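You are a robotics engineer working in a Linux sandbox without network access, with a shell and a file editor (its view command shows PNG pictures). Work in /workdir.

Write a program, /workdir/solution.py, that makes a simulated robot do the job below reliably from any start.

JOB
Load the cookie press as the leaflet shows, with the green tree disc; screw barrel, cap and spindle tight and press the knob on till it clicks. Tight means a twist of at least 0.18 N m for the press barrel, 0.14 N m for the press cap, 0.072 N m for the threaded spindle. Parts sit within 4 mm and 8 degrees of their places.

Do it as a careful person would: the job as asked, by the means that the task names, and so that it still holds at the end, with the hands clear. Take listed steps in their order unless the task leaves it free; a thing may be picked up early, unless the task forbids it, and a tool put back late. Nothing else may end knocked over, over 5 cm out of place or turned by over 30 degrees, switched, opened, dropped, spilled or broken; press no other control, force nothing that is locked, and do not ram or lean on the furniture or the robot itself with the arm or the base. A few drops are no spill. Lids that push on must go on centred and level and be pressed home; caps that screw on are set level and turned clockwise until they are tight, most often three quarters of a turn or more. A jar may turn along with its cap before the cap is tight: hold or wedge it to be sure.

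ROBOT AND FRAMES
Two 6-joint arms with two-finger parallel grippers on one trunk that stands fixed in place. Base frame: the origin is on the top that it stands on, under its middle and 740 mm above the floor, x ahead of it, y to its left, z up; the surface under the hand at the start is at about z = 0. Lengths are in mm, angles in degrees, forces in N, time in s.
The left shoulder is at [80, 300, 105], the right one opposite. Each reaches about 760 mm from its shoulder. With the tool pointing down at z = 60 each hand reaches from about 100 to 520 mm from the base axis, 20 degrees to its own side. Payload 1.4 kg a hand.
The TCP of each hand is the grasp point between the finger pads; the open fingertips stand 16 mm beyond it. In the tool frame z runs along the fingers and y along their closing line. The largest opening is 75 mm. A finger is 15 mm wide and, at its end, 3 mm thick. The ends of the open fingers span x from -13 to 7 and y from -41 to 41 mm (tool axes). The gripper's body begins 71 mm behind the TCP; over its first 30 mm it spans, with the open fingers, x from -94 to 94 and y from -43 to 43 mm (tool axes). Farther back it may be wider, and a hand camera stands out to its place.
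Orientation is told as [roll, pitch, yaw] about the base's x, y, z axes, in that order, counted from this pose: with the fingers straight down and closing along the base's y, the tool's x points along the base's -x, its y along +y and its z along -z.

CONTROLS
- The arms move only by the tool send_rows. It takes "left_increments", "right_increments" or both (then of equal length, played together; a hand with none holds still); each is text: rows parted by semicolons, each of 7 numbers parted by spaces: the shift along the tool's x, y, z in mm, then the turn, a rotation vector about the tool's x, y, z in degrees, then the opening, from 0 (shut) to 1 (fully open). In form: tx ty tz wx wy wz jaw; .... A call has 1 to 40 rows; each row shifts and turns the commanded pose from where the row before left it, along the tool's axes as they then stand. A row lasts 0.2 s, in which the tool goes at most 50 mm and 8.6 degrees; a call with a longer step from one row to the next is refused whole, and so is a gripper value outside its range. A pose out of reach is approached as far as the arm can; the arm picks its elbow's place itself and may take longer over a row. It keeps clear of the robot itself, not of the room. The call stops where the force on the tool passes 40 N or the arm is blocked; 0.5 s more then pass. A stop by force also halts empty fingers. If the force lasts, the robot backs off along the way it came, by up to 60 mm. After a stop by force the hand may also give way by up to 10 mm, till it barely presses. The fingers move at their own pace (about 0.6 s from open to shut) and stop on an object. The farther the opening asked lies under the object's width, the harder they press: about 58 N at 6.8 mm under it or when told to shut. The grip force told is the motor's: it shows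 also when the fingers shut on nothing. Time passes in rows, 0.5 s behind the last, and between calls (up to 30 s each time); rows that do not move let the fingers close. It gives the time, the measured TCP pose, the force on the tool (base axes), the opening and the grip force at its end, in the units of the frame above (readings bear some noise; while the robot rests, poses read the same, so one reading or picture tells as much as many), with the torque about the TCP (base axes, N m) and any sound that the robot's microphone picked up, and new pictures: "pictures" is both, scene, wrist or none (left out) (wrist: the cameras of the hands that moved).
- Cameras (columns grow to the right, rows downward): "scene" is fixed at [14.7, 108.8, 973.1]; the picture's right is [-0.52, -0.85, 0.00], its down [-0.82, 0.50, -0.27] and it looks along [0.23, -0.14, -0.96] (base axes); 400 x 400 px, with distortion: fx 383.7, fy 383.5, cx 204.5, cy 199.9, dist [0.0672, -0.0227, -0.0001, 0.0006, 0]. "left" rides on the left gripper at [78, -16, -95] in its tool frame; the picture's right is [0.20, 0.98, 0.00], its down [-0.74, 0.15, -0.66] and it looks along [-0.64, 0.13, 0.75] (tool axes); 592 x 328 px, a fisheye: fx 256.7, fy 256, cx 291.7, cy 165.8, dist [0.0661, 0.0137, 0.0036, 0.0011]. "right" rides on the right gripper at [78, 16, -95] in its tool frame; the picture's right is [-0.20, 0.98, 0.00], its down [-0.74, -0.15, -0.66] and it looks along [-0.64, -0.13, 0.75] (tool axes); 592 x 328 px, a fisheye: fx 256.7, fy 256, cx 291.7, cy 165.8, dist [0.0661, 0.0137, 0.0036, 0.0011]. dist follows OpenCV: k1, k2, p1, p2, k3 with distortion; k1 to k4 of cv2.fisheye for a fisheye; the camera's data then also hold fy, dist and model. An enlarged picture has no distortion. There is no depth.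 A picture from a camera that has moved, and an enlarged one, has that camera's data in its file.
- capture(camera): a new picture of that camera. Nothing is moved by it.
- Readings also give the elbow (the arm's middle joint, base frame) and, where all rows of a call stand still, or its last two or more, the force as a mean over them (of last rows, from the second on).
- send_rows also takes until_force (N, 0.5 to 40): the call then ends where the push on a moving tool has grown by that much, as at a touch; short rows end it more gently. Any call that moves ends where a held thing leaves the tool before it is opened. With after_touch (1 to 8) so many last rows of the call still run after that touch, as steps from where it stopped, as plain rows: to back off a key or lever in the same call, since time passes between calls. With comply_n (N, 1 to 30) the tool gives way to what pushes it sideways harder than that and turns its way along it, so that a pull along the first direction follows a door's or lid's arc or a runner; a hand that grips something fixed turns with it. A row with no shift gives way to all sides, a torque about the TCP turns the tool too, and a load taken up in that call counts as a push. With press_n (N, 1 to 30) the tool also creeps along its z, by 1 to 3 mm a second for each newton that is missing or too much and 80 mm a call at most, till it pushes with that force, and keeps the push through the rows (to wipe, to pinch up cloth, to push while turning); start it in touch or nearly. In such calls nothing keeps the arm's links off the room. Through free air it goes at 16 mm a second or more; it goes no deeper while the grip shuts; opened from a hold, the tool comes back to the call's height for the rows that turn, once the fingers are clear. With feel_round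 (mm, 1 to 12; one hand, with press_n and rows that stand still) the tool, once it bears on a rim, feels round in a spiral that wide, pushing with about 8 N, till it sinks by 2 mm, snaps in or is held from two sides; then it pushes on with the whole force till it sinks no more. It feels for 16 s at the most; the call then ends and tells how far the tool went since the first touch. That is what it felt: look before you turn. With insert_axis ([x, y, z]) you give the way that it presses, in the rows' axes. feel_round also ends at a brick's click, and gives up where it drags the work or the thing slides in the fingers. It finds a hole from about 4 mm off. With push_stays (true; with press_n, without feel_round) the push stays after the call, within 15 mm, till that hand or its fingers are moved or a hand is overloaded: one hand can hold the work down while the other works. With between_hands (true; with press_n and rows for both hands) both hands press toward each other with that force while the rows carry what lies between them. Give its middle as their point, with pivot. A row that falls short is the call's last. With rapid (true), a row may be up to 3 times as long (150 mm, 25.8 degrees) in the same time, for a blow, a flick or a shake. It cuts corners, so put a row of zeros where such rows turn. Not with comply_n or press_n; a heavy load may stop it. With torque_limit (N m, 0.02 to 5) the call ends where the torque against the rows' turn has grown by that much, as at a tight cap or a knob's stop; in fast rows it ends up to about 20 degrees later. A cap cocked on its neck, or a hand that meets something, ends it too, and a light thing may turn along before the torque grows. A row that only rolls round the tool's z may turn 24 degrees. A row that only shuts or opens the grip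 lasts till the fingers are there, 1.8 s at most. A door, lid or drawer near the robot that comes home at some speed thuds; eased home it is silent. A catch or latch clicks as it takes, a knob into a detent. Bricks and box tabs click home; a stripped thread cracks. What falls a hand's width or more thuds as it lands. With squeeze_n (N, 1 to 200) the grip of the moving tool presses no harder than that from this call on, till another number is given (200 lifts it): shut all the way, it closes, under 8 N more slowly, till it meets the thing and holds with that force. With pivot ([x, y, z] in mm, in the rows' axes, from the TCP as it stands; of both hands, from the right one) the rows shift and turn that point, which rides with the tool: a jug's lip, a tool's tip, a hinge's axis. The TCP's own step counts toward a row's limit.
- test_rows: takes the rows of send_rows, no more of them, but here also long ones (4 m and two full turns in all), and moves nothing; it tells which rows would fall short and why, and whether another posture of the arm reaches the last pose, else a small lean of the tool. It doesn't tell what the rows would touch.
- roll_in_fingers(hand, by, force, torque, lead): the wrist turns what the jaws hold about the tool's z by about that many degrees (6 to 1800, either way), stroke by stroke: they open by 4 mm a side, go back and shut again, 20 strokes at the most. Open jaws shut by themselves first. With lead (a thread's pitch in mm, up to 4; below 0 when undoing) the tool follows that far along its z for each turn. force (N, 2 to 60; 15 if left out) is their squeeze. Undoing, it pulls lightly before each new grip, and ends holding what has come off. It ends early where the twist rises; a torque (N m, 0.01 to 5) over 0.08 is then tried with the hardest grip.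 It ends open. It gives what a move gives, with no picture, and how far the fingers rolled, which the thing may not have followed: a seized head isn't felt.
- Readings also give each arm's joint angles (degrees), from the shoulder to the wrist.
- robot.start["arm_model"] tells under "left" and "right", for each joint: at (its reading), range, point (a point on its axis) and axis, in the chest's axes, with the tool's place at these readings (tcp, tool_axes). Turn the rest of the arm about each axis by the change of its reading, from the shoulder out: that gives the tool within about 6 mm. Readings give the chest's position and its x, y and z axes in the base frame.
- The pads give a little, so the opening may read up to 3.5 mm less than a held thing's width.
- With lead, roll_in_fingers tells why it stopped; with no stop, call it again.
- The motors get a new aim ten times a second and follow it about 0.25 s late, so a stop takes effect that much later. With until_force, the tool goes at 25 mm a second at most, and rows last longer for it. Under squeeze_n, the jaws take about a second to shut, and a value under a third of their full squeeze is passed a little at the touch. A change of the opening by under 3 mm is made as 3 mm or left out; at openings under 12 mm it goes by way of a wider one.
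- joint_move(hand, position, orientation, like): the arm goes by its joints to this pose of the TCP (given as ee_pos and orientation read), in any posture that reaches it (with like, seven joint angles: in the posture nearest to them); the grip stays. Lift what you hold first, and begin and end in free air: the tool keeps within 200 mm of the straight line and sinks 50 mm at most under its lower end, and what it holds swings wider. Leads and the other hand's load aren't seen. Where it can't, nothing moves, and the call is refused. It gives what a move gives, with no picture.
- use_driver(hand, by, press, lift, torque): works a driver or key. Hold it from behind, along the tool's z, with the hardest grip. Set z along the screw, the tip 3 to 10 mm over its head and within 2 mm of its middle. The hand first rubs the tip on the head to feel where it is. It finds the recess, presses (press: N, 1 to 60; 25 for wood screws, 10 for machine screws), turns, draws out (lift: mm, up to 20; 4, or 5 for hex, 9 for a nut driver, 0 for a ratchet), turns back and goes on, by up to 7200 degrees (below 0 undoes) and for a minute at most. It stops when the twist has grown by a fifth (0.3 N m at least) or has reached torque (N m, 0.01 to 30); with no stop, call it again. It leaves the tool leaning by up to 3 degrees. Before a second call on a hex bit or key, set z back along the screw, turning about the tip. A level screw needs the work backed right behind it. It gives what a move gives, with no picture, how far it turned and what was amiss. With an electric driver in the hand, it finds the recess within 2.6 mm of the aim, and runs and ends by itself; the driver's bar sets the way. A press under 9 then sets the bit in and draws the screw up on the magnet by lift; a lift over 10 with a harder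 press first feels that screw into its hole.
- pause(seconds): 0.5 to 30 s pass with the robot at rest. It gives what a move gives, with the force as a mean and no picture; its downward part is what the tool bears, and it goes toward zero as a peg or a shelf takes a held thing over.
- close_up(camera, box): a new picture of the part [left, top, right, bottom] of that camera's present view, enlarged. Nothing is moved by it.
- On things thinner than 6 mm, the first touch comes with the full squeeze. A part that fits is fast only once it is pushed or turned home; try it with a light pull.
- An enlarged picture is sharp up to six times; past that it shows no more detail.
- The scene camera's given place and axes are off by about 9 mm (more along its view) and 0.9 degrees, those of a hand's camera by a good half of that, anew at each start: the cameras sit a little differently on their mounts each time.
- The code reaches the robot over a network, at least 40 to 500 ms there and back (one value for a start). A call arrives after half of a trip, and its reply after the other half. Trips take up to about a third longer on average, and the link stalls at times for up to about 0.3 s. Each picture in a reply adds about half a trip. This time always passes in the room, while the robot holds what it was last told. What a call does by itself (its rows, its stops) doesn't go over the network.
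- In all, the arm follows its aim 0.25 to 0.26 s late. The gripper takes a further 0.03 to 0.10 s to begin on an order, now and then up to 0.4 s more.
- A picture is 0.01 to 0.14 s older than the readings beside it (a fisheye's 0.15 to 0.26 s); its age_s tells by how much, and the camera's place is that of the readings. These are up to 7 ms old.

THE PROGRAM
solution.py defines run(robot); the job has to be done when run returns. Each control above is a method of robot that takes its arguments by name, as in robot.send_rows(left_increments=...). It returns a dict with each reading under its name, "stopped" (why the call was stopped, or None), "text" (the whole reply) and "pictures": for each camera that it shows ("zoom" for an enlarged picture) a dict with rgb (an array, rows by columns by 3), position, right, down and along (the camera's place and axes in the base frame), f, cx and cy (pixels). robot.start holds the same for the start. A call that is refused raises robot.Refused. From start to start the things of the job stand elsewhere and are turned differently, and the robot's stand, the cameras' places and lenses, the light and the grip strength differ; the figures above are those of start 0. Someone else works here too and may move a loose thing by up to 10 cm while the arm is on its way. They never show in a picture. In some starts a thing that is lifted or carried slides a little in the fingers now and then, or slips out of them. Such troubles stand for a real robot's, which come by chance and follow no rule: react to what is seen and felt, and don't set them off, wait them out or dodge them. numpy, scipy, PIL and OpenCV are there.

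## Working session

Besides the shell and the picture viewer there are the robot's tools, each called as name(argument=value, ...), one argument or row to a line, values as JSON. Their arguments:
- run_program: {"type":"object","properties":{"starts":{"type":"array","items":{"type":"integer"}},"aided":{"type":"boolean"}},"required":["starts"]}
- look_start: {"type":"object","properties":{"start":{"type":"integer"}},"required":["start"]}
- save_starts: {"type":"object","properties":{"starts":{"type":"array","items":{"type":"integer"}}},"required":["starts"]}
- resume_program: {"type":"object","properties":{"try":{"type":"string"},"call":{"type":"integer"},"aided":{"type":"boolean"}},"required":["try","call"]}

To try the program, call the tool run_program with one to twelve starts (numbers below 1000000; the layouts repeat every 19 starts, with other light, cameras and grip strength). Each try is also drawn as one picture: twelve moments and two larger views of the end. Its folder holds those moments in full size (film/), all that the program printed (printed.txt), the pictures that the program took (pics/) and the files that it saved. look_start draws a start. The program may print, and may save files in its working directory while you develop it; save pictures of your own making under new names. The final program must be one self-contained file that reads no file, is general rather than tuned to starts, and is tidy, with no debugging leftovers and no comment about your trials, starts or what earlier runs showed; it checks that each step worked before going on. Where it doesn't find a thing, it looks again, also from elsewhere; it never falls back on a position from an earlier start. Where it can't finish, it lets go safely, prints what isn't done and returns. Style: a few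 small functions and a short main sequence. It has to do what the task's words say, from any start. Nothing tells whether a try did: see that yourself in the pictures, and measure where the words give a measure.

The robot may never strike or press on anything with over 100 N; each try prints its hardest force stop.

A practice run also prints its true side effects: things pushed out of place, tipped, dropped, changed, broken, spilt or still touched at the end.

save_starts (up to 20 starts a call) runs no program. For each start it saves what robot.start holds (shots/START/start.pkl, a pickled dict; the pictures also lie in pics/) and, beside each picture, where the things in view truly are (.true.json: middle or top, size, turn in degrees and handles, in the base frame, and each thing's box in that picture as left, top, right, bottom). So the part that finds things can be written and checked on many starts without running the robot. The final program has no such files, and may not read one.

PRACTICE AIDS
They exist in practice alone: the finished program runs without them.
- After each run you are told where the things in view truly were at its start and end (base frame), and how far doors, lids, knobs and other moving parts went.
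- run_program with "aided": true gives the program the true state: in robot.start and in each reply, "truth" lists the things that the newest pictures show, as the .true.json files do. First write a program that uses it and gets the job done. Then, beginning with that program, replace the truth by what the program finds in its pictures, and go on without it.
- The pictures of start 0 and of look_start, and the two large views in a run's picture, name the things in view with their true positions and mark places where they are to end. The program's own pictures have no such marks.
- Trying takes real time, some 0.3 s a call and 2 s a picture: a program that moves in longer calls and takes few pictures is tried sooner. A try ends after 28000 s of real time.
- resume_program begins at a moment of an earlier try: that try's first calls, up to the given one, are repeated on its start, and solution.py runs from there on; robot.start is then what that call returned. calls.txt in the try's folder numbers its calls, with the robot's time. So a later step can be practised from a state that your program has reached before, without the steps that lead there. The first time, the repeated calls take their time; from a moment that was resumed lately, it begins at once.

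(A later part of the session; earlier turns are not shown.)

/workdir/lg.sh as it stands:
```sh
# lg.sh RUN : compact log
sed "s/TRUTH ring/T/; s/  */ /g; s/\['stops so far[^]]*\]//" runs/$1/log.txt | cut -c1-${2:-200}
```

```bash
cd /workdir; cat solution.py; ls; wc -l src/*.py core.py
```

```text
import sys; sys.path.insert(0,'/workdir')
from harness import *
LIMIT[0]=5
def run(robot): dev_run(robot)
__pycache__
ba.py
build.sh
cal
core.py
dev.py
dry.py
dry2.py
e1.py
e2.py
ed.py
errfit.py
errfit2.py
fake.py
harness.py
kin.py
lg.sh
mont.py
off.py
pics
ref
runs
shots
solution.py
src
start0
t_abs.py
t_ax.py
t_bar.py
t_bar2.py
t_bar3.py
t_bar4.py
t_base.py
t_cal.py
t_calib.py
t_chart.py
t_cmp.py
t_col.py
t_dbg.py
t_desc.py
t_design.py
t_dir.py
t_dith.py
t_err.py
t_find.py
t_find2.py
t_hand.py
t_ins.py
t_lay.py
t_lead.py
t_lk.py
t_look.py
t_match.py
t_meet.py
t_park.py
t_plain.py
t_plan.py
t_plan2.py
t_plan3.py
t_prof.py
t_ref.py
t_resurvey.py
t_rim.py
t_rim2.py
t_rim3.py
t_rz.py
t_seen.py
t_self.py
t_show.py
t_sp.py
t_span.py
t_st.py
t_stiff.py
t_sv.py
t_tip.py
t_tips.py
t_v2.py
t_v3.py
t_view.py
tmp
variants.py
variants2.py
vis.py
wrap_dev.py
   149 src/a_geom.py
   221 src/a_parts.py
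    85 src/b_cam.py
    93 src/c_calib.py
   232 src/d_arm.py
   104 src/e_fit.py
   187 src/f_find.py
    89 src/m_survey.py
   146 src/n_look.py
   339 src/p_hands.py
   106 src/q_screw.py
    67 src/z_main.py
  1818 core.py
  3636 total
```

```bash
cd /workdir; cat harness.py
```

```text
"""dev wrapper round core.run: logs steps, fits and truth"""
from off import *
import builtins
def pack(v):
    d={k:x for k,x in v.__dict__.items() if k not in ('tones','arm','other','rgb','fingers')}
    d['jpg']=cv2.imencode('.jpg',v.rgb,[1,95,cv2.IMWRITE_JPEG_SAMPLING_FACTOR,cv2.IMWRITE_JPEG_SAMPLING_FACTOR_444])[1]; d['mask']=cv2.imencode('.png',v.fingers.astype(np.uint8))[1]; return d
def unpack(f):
    vs,before,shift,tilt,pivot,others,more,caller,T,after=pickle.load(open(f,'rb')); views=[]
    for d in vs:
        v=View.__new__(View); v.__dict__.update(d); v.rgb=cv2.imdecode(d['jpg'],1); v.fingers=cv2.imdecode(d['mask'],0)>0; views.append(v)
    parts=[Part(n,frame=f) for n,f,_ in before]
    for p,b in zip(parts,before): p.dent=b[2]
    return types.SimpleNamespace(parts=parts,views=views,shift=shift,tilt=tilt,pivot=pivot,others=[Part(n,frame=f) for n,f in others],more=more,caller=caller,T=T,after=after)
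LIMIT=[99]
class Enough(BaseException): pass
def install(robot,pics=True):
    st=types.SimpleNamespace(bad=0,n=0,table=None,arms=None)
    def T(n):
        t=robot.truth
        if n not in t or 'ring' not in t: return ''
        r=np.array(t['ring']['centre'],float); c=np.array(t[n]['centre'],float)
        return f"| T {c-r*[1,1,0] if norm((c-r)[:2])<30 and n!='ring' else c} t{t[n]['tilt']:.0f} y{t[n]['yaw']:.0f}"
    plain=core.sight; pm=core.match; last=[]
    def match(*a):
        m=pm(*a); last.append(round(float(m),2)); return m
    core.match=match
    def sight(parts,views,shift,tilt,pivot,others,*more,anchors=()):
        moving=parts; parts=parts or anchors; eye0=views[-1].eye; p=parts[0]; c0=p.middle; a0=p.axis; last.clear(); before=[(b.name,b.frame,b.dent) for b in parts]; ok=plain(moving,views,shift,tilt,pivot,others,*more,anchors=anchors); st.n+=1; name=f'f{robot.n:03d}_{st.n:03d}_{p.name}'
        if pics: pickle.dump(([pack(v) for v in views],before,shift,tilt,pivot,[(b.name,b.frame) for b in others if b.name.split()[-1] in SECTIONS and b not in parts],more,sys._getframe(1).f_code.co_name,robot.truth,p.frame),open(name+'.pkl','wb'))
        if pics: cv2.imwrite(name+'.jpg',np.hstack([draw(v,[*moving,*anchors],others=others) for v in views]),[1,85])
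        log('  fit',name,sys._getframe(1).f_code.co_name,'' if ok else 'FAILED',last,'at',np.round(p.at(0),1),'moved',np.round(p.middle-c0 if moving else views[-1].eye-eye0,1),'tilt',round(angle(p.axis,UP),1),'by',round(angle(p.axis,a0),1),T(p.name)); return ok
    core.sight=sight
    def wrap(name,before=None,after=None):
        f=getattr(core,name)
        def g(*a,**k):
            if before: log('>>',name,robot.n,before(*a,**k))
            r=f(*a,**k)
            if after: log('<<',name,after(r,*a,**k))
            return r
        setattr(core,name,g)
    pitch=lambda h:round(np.degrees(np.arctan2(-h[0,2],-h[2,2])))
    wrap('stance',None,lambda r,arms,p,aside:f'{r.arm.name} score {r.score:.1f} pitch {pitch(np.linalg.inv(r.tool))} aside {aside}' if r.arm else f'none score 0 pitch - aside {aside}')
    wrap('best_turner',None,lambda r,arms,p,g:f'{r[0].name} pitch {pitch(r[1])} span {core.free_turn(r[0],p,r[1])[1]}')
    wrap('vantages',None,lambda r,*a:f'{r[0].arm.name} score {r[0].score:.1f}')
    enter=core.Watcher.__enter__
    def wenter(w):
        enter(w); line=(w.arm.aim@w.arm.mount)[:3,3]-w.table.press[0].at(w.rim)
        log('<< watcher',w.arm.name,'NONE' if w.arm.parked else f'dist {norm(line):.0f} slant {angle(line,UP):.0f} ease {float(w.arm.ease(w.arm.aim,OPEN)):.0f} side {90-abs(90-angle(line*[1,1,0],w.holder.tool[:3,1]*[1,1,0])):.0f}'); return w
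    core.Watcher.__enter__=wenter
    wrap('rim_edge',None,lambda r,p,v,rad,h:f'{rad} {r:.2f}')
    wrap('tell_ends',None,lambda r,a,p:f'axis {np.round(p.axis,2)} {T(p.name)}')
    wrap('lay_aside',lambda aa,a:a.load.name)
    wrap('withdraw',lambda a:a.name)
    wrap('take',None,lambda r,a,p,**k:f'{r.name} w {r.width} {T(p.name)}')
    wrap('colour_shows',None,lambda r,*a:r)
    wrap('astray',None,lambda r,tb,p,h:f'{np.round(r,1)} {T(p.name)}')
    wrap('stroke',None,lambda r,arm,p,h,s,sp,f:f'{s-r:.0f} deg {np.array(p.twists[-6:])} base {np.median(p.twists[:15]):.2f} {T("ring")} {T(p.name)}')
    wrap('search',lambda a,t,n:n)
    wrap('put_in',lambda a:a.load.name+' '+a.name)
    def chart(r,tb,views,*a):
        pickle.dump(([freeze(v) for v in views],robot.start,tb),open(f'survey{robot.n}.pkl','wb'))
        return ' '.join(f'{n} {np.round(p.middle)} t{angle(p.axis,UP):.0f}' for n,p in tb.parts.items())
    wrap('chart',None,chart); wrap('find',None,lambda r,t,p,*a:f'{p.name} {r:.2f}')
    def begin(arms,tb,part):
        if pics: mark(robot,arms,tb,'at_'+part.name)
        return part.name.upper()+f' cpu {time.process_time():.0f}'
    wrap('assemble',begin,lambda r,a,t,p:T(p.name))
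    look=core.Watcher.look
    def wlook(w):
        r=look(w); a=w.part.at(0)-w.table.seat(0)[:3,3]; log('<< look',r,'est',np.round(a,1),'drift',np.round(carry(w.drift,w.part.at(0))-w.part.at(0),1),T(w.part.name)); return r
    core.Watcher.look=wlook
    def pr(*a):
        builtins.print(*a); log('!!',*a)
        if str(a[0]).startswith('Stopped'): log(traceback.format_exc())
        if not str(a[0]).startswith('The '): st.bad+=1
        if st.bad>=LIMIT[0]: raise Enough()
    core.print=pr
def mark(robot,arms,tb,name):
    keep=[(a.robot,a.reply) for a in arms]
    for a in arms: a.robot=None; a.reply=None
    pickle.dump((arms,tb,robot.n,robot.truth),open(f'{name}.pkl','wb'))
    for a,k in zip(arms,keep): a.robot,a.reply=k
def dev_run(robot):
    robot=Spy(robot); install(robot)
    try: core.run(robot)
    except Enough: pass
    except Exception: log(traceback.format_exc()); print(traceback.format_exc()[-900:])
    log('END',robot.n,robot.clock,f'cpu {time.process_time():.0f}')
def dev_resume(robot,path,step,last='knob'):
    robot=Spy(robot); arms,tb,robot.n,robot.truth=pickle.load(open(f'/workdir/runs/{path}/at_{step}.pkl','rb')); install(robot)
    for a in arms: a.robot=robot
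    try:
        for n in list(PLACES)[list(PLACES).index(step):list(PLACES).index(last)+1]: core.assemble(arms,tb,tb.parts[n])
        park(arms)
    except Exception: log(traceback.format_exc()); print(traceback.format_exc()[-900:])

def dev_drops(robot,plan):
    """whole job, but the fingers are opened once per planned part: 'lift' right after the lift, a share for mid-carry"""
    robot=Spy(robot); install(robot); tk=core.take
    def take(arms,part,aside=False):
        arm=tk(arms,part,aside); how=plan.pop(part.name,None)
        if how is None: return arm
        if how!='lift': arm.glide(pose(np.array(how,float))@arm.aim,15)
        log('** DROP',part.name,np.round(part.middle))
        getattr(robot,'send_rows')(**{arm.name+'_increments':';'.join(['0 0 0 0 0 0 %.2f'%min(1,(arm.width+25)/75)]*4)})
        arm.move(rest=8)
        return arm
    core.take=take
    try: core.run(robot)
    except Enough: pass
    except Exception: log(traceback.format_exc()); print(traceback.format_exc()[-900:])
    log('END',robot.n,robot.clock,f'cpu {time.process_time():.0f}')
```

run_program(
  starts=[75,66,76,80,81,82,83,84],
  aided=true,
)

```text
start 75: the program ran to its end; ended at 899 s after 273 calls; force stops 0; side effects: none; picture: runs/045_start75/film.png
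truly, at the start (base frame, mm): press nose ring middle [200.0, -79.0, 11.0], turned -67.0 degrees; tree disc middle [184.0, 101.0, 23.0], turned -87.0 degrees; chilled dough log middle [315.0, 141.0, 47.0], turned -4.0 degrees; press barrel middle [305.0, -1.0, 30.0], turned -160.0 degrees; press cap middle [300.0, -187.0, 21.0], turned -166.0 degrees; threaded spindle middle [290.0, -300.0, 62.0], turned -90.0 degrees; press knob middle [190.0, -300.0, 18.0], turned -90.0 degrees; parts board middle [240.0, -250.0, 18.0], turned -90.0 degrees; star disc middle [181.0, 163.0, 23.0], turned -87.0 degrees; disc board middle [239.0, 103.0, 11.0], turned -87.0 degrees; leaflet middle [489.0, -8.0, 133.0], turned -86.0 degrees; cross disc middle [187.0, 39.0, 23.0], turned -87.0 degrees; chip cookie middle [807.0, -200.0, 119.0], turned -83.0 degrees
truly, at the end (base frame, mm): press nose ring middle [203.0, -99.0, 11.0], turned -171.0 degrees; tree disc middle [203.0, -99.0, 11.0], turned 125.0 degrees; chilled dough log middle [205.0, -98.0, 52.0], turned -86.0 degrees; piston middle [162.0, -238.0, 19.0], turned -19.0 degrees; press barrel middle [203.0, -99.0, 65.0], turned 18.0 degrees; press cap middle [300.0, -187.0, 21.0], turned -166.0 degrees; threaded spindle middle [290.0, -300.0, 62.0], turned -90.0 degrees; press knob middle [190.0, -300.0, 18.0], turned -90.0 degrees; parts board middle [240.0, -250.0, 18.0], turned -90.0 degrees; cross disc middle [187.0, 39.0, 23.0], turned -87.0 degrees; star disc middle [181.0, 163.0, 23.0], turned -87.0 degrees; disc board middle [239.0, 104.0, 11.0], turned -87.0 degrees; leaflet middle [489.0, -8.0, 133.0], turned -86.0 degrees
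The barrel is tight: it took 0.25 N m.
piston: the right arm was stopped (out of reach)
piston: the right arm was stopped (out of reach)
piston: the right arm was stopped (out of reach)
piston: the right arm was stopped (out of reach)
piston: the right arm was stopped (out of reach)

start 66: the program ran to its end; ended at 1835 s after 646 calls; force stops 0; side effects: press dough broken; picture: runs/045_start66/film.png
truly, at the start (base frame, mm): press nose ring middle [195.0, 18.0, 11.0], turned -109.0 degrees; tree disc middle [179.0, 210.0, 23.0], turned -88.0 degrees; chilled dough log middle [296.0, 227.0, 47.0], turned 63.0 degrees; piston middle [290.0, -140.0, 19.0], turned -76.0 degrees; press barrel middle [267.0, 150.0, 32.0], turned 123.0 degrees; press cap middle [327.0, -52.0, 18.0], turned -114.0 degrees; threaded spindle middle [290.0, -200.0, 62.0], turned -90.0 degrees; press knob middle [157.0, -159.0, 18.0], turned 84.0 degrees; disc board middle [234.0, 212.0, 11.0], turned -88.0 degrees; star disc middle [177.0, 272.0, 23.0], turned -88.0 degrees; cross disc middle [181.0, 148.0, 23.0], turned -88.0 degrees; parts board middle [240.0, -150.0, 18.0], turned -90.0 degrees; leaflet middle [489.0, 26.0, 133.0], turned -86.0 degrees
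truly, at the end (base frame, mm): press nose ring middle [180.0, -26.0, 11.0], turned 24.0 degrees; tree disc middle [180.0, -26.0, 11.0], turned 73.0 degrees; chilled dough log middle [179.0, -28.0, 52.0], turned -88.0 degrees; piston middle [180.0, -26.0, 103.0], turned -165.0 degrees; press barrel middle [180.0, -26.0, 65.0], turned -6.0 degrees; press cap middle [180.0, -26.0, 119.0], turned 31.0 degrees; threaded spindle middle [180.0, -26.0, 166.0], turned -15.0 degrees; press knob middle [180.0, -26.0, 218.0], turned 37.0 degrees; star disc middle [177.0, 272.0, 23.0], turned -88.0 degrees; disc board middle [234.0, 212.0, 11.0], turned -88.0 degrees; cross disc middle [180.0, 148.0, 23.0], turned -88.0 degrees; parts board middle [239.0, -153.0, 18.0], turned -89.0 degrees
The barrel is tight: it took 0.22 N m.
The cap is tight: it took 0.21 N m.
The spindle is tight: it took 0.12 N m.
The press is loaded, tight and has its knob on.

start 76: the program ran to its end; ended at 1769 s after 656 calls; force stops 0; side effects: none; picture: runs/045_start76/film.png
truly, at the start (base frame, mm): press nose ring middle [188.0, -46.0, 11.0], turned -93.0 degrees; tree disc middle [187.0, 185.0, 23.0], turned -93.0 degrees; chilled dough log middle [274.0, 195.0, 47.0], turned -150.0 degrees; piston middle [202.0, -168.0, 19.0], turned 47.0 degrees; press barrel middle [382.0, 75.0, 24.0], turned 2.0 degrees; press cap middle [303.0, -167.0, 21.0], turned 50.0 degrees; threaded spindle middle [290.0, -250.0, 62.0], turned -90.0 degrees; press knob middle [141.0, -249.0, 18.0], turned -30.0 degrees; parts board middle [240.0, -200.0, 18.0], turned -90.0 degrees; disc board middle [242.0, 182.0, 11.0], turned -93.0 degrees; star disc middle [190.0, 247.0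, 23.0], turned -93.0 degrees; cross disc middle [183.0, 123.0, 23.0], turned -93.0 degrees; leaflet middle [498.0, -2.0, 133.0], turned -91.0 degrees; chip cookie middle [807.0, -150.0, 119.0], turned -83.0 degrees
truly, at the end (base frame, mm): press nose ring middle [197.0, -57.0, 11.0], turned -175.0 degrees; tree disc middle [197.0, -58.0, 11.0], turned -144.0 degrees; chilled dough log middle [198.0, -58.0, 52.0], turned 77.0 degrees; piston middle [197.0, -57.0, 103.0], turned 73.0 degrees; press barrel middle [197.0, -57.0, 65.0], turned 14.0 degrees; press cap middle [197.0, -57.0, 119.0], turned -148.0 degrees; threaded spindle middle [197.0, -57.0, 166.0], turned -67.0 degrees; press knob middle [197.0, -57.0, 218.0], turned -122.0 degrees; star disc middle [190.0, 247.0, 23.0], turned -93.0 degrees; parts board middle [240.0, -200.0, 18.0], turned -90.0 degrees; disc board middle [242.0, 182.0, 11.0], turned -93.0 degrees; cross disc middle [184.0, 123.0, 23.0], turned -93.0 degrees
The barrel is tight: it took 0.27 N m.
The cap is tight: it took 0.21 N m.
The spindle is tight: it took 0.13 N m.
The press is loaded, tight and has its knob on.

start 80: the program ran to its end; ended at 2254 s after 742 calls; force stops 0; side effects: none; picture: runs/045_start80/film.png
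truly, at the start (base frame, mm): press nose ring middle [242.0, -25.0, 11.0], turned -78.0 degrees; tree disc middle [237.0, 204.0, 23.0], turned -104.0 degrees; chilled dough log middle [343.0, 198.0, 47.0], turned 176.0 degrees; piston middle [392.0, -191.0, 18.0], turned -105.0 degrees; press barrel middle [392.0, 64.0, 24.0], turned 65.0 degrees; press cap middle [392.0, -110.0, 18.0], turned 83.0 degrees; threaded spindle middle [340.0, -250.0, 62.0], turned -90.0 degrees; press knob middle [277.0, -184.0, 18.0], turned -16.0 degrees; star disc middle [252.0, 264.0, 23.0], turned -104.0 degrees; parts board middle [290.0, -200.0, 18.0], turned -90.0 degrees; disc board middle [290.0, 190.0, 11.0], turned -104.0 degrees; leaflet middle [543.0, -29.0, 133.0], turned -90.0 degrees
truly, at the end (base frame, mm): press nose ring middle [228.0, -44.0, 11.0], turned -162.0 degrees; tree disc middle [228.0, -45.0, 11.0], turned 164.0 degrees; chilled dough log middle [228.0, -44.0, 52.0], turned 21.0 degrees; piston middle [228.0, -44.0, 103.0], turned -121.0 degrees; press barrel middle [228.0, -44.0, 65.0], turned 149.0 degrees; press cap middle [228.0, -44.0, 119.0], turned -116.0 degrees; threaded spindle middle [228.0, -44.0, 166.0], turned -75.0 degrees; press knob middle [228.0, -44.0, 218.0], turned -64.0 degrees; star disc middle [252.0, 264.0, 23.0], turned -104.0 degrees; parts board middle [290.0, -200.0, 18.0], turned -90.0 degrees; disc board middle [290.0, 190.0, 11.0], turned -104.0 degrees; cross disc middle [222.0, 143.0, 23.0], turned -104.0 degrees
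The barrel is tight: it took 0.27 N m.
The cap is tight: it took 0.23 N m.
The spindle is tight: it took 0.12 N m.
The press is loaded, tight and has its knob on.

start 81: the program ran to its end; ended at 2030 s after 703 calls; force stops 0; side effects: none; picture: runs/045_start81/film.png
truly, at the start (base frame, mm): press nose ring middle [211.0, 25.0, 11.0], turned -85.0 degrees; tree disc middle [185.0, 210.0, 23.0], turned -90.0 degrees; chilled dough log middle [256.0, 209.0, 47.0], turned -166.0 degrees; piston middle [190.0, -100.0, 19.0], turned -90.0 degrees; press barrel middle [324.0, 190.0, 32.0], turned 111.0 degrees; press cap middle [287.0, -64.0, 21.0], turned 91.0 degrees; threaded spindle middle [290.0, -200.0, 62.0], turned -90.0 degrees; press knob middle [288.0, -147.0, 18.0], turned -63.0 degrees; disc board middle [240.0, 210.0, 11.0], turned -90.0 degrees; star disc middle [185.0, 272.0, 23.0], turned -90.0 degrees; parts board middle [240.0, -150.0, 18.0], turned -90.0 degrees; leaflet middle [495.0, 59.0, 133.0], turned -92.0 degrees; cross disc middle [185.0, 148.0, 23.0], turned -90.0 degrees; chocolate cookie middle [794.0, 79.0, 119.0], turned -96.0 degrees
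truly, at the end (base frame, mm): press nose ring middle [193.0, -1.0, 11.0], turned 164.0 degrees; press barrel middle [193.0, -1.0, 65.0], turned 128.0 degrees; press cap middle [193.0, -1.0, 119.0], turned -76.0 degrees; threaded spindle middle [193.0, -1.0, 166.0], turned -91.0 degrees; press knob middle [193.0, -1.0, 218.0], turned -117.0 degrees; star disc middle [185.0, 272.0, 23.0], turned -90.0 degrees; disc board middle [240.0, 210.0, 11.0], turned -90.0 degrees; cross disc middle [185.0, 148.0, 23.0], turned -90.0 degrees; parts board middle [240.0, -150.0, 18.0], turned -90.0 degrees
The barrel is tight: it took 0.24 N m.
piston: the piston leaves no room to grip it as it lies
The cap is tight: it took 0.22 N m.
The spindle is tight: it took 0.11 N m.
The press is loaded, tight and has its knob on.

start 82: the program ran to its end; ended at 2110 s after 750 calls; force stops 0; side effects: none; picture: runs/045_start82/film.png
truly, at the start (base frame, mm): press nose ring middle [263.0, -42.0, 11.0], turned -66.0 degrees; tree disc middle [241.0, 177.0, 23.0], turned -107.0 degrees; chilled dough log middle [421.0, 127.0, 40.0], turned 3.0 degrees; piston middle [293.0, -125.0, 19.0], turned 145.0 degrees; press barrel middle [303.0, 141.0, 32.0], turned 155.0 degrees; press cap middle [369.0, -138.0, 21.0], turned -171.0 degrees; threaded spindle middle [340.0, -250.0, 62.0], turned -90.0 degrees; press knob middle [270.0, -219.0, 18.0], turned 160.0 degrees; star disc middle [260.0, 236.0, 23.0], turned -107.0 degrees; parts board middle [290.0, -200.0, 18.0], turned -90.0 degrees; disc board middle [294.0, 160.0, 11.0], turned -107.0 degrees; cross disc middle [223.0, 117.0, 23.0], turned -107.0 degrees; leaflet middle [529.0, -35.0, 133.0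], turned -91.0 degrees
truly, at the end (base frame, mm): press nose ring middle [253.0, -51.0, 11.0], turned -137.0 degrees; piston middle [253.0, -51.0, 103.0], turned 124.0 degrees; press barrel middle [253.0, -51.0, 65.0], turned -101.0 degrees; press cap middle [253.0, -51.0, 119.0], turned -14.0 degrees; threaded spindle middle [253.0, -51.0, 166.0], turned -82.0 degrees; press knob middle [253.0, -51.0, 218.0], turned -99.0 degrees; star disc middle [260.0, 236.0, 23.0], turned -107.0 degrees; parts board middle [290.0, -200.0, 18.0], turned -90.0 degrees; disc board middle [294.0, 160.0, 11.0], turned -107.0 degrees; cross disc middle [223.0, 117.0, 23.0], turned -107.0 degrees
barrel: the barrel is not where it should be
The barrel is tight: it took 0.27 N m.
cap: the cap is not where it should be
The cap is tight: it took 0.24 N m.
The spindle is tight: it took 0.17 N m.
The press is loaded, tight and has its knob on.

start 83: the program ran to its end; ended at 2574 s after 847 calls; force stops 0; side effects: none; picture: runs/045_start83/film.png
truly, at the start (base frame, mm): press nose ring middle [229.0, -93.0, 11.0], turned -94.0 degrees; tree disc middle [227.0, 102.0, 23.0], turned -89.0 degrees; chilled dough log middle [327.0, 149.0, 47.0], turned -89.0 degrees; press barrel middle [381.0, 41.0, 31.0], turned 95.0 degrees; press cap middle [306.0, -178.0, 21.0], turned -36.0 degrees; threaded spindle middle [340.0, -300.0, 62.0], turned -90.0 degrees; press knob middle [254.0, -272.0, 18.0], turned 19.0 degrees; parts board middle [290.0, -250.0, 18.0], turned -90.0 degrees; star disc middle [227.0, 164.0, 23.0], turned -89.0 degrees; leaflet middle [530.0, -73.0, 133.0], turned -89.0 degrees; disc board middle [282.0, 103.0, 11.0],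 turned -89.0 degrees; cross disc middle [228.0, 40.0, 23.0], turned -89.0 degrees
truly, at the end (base frame, mm): press nose ring middle [209.0, -96.0, 11.0], turned 178.0 degrees; piston middle [209.0, -96.0, 103.0], turned -168.0 degrees; press barrel middle [209.0, -96.0, 65.0], turned -72.0 degrees; press cap middle [209.0, -96.0, 119.0], turned 133.0 degrees; threaded spindle middle [209.0, -96.0, 166.0], turned -85.0 degrees; press knob middle [209.0, -96.0, 218.0], turned 122.0 degrees; parts board middle [290.0, -250.0, 18.0], turned -90.0 degrees; star disc middle [227.0, 164.0, 23.0], turned -89.0 degrees
barrel: the barrel is not where it should be
The barrel is tight: it took 0.27 N m.
cap: the cap is not where it should be
The cap is tight: it took 0.26 N m.
The spindle is tight: it took 0.21 N m.
The press is loaded, tight and has its knob on.

start 84: the program ran to its end; ended at 1865 s after 646 calls; force stops 0; side effects: none; picture: runs/045_start84/film.png
truly, at the start (base frame, mm): press nose ring middle [229.0, -25.0, 11.0], turned -68.0 degrees; tree disc middle [235.0, 160.0, 23.0], turned -90.0 degrees; chilled dough log middle [335.0, 205.0, 47.0], turned -90.0 degrees; piston middle [215.0, -243.0, 19.0], turned 60.0 degrees; press barrel middle [361.0, 121.0, 31.0], turned 117.0 degrees; press cap middle [351.0, -101.0, 21.0], turned 106.0 degrees; threaded spindle middle [340.0, -250.0, 62.0], turned -90.0 degrees; press knob middle [396.0, -240.0, 16.0], turned 119.0 degrees; parts board middle [290.0, -200.0, 18.0], turned -90.0 degrees; star disc middle [235.0, 222.0, 23.0], turned -90.0 degrees; disc board middle [290.0, 160.0, 11.0], turned -90.0 degrees; cross disc middle [235.0, 98.0, 23.0], turned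 -90.0 degrees; leaflet middle [545.0, -40.0, 133.0], turned -90.0 degrees
truly, at the end (base frame, mm): press nose ring middle [208.0, -65.0, 11.0], turned 52.0 degrees; tree disc middle [208.0, -65.0, 11.0], turned -61.0 degrees; chilled dough log middle [207.0, -65.0, 52.0], turned 110.0 degrees; piston middle [208.0, -64.0, 103.0], turned 28.0 degrees; press barrel middle [208.0, -65.0, 65.0], turned 111.0 degrees; press cap middle [208.0, -65.0, 119.0], turned -128.0 degrees; threaded spindle middle [208.0, -65.0, 166.0], turned -110.0 degrees; press knob middle [208.0, -65.0, 218.0], turned 180.0 degrees; star disc middle [235.0, 222.0, 23.0], turned -90.0 degrees; parts board middle [290.0, -200.0, 18.0], turned -90.0 degrees; disc board middle [290.0, 160.0, 11.0], turned -90.0 degrees; cross disc middle [235.0, 98.0, 23.0], turned -90.0 degrees
The barrel is tight: it took 0.23 N m.
The cap is tight: it took 0.27 N m.
The spindle is tight: it took 0.12 N m.
The press is loaded, tight and has its knob on.
```

```bash
cd /workdir; sh lg.sh 045_start75 230 | grep -v "^ #" | sed -n '/PISTON/,$p' | head -70
```

```text
>> assemble 261 PISTON cpu 195
<< stance right score 4.3 pitch -20 aside False
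!! piston: the right arm was stopped (out of reach)
>> withdraw 263 left
>> withdraw 263 right
<< stance right score 4.3 pitch -20 aside False
!! piston: the right arm was stopped (out of reach)
>> withdraw 267 left
>> withdraw 267 right
<< stance right score 4.3 pitch -20 aside False
!! piston: the right arm was stopped (out of reach)
>> withdraw 269 left
>> withdraw 269 right
<< stance right score 4.3 pitch -20 aside False
!! piston: the right arm was stopped (out of reach)
>> withdraw 271 left
>> withdraw 271 right
<< stance right score 4.3 pitch -20 aside False
!! piston: the right arm was stopped (out of reach)
END 273 899.0 cpu 202
```

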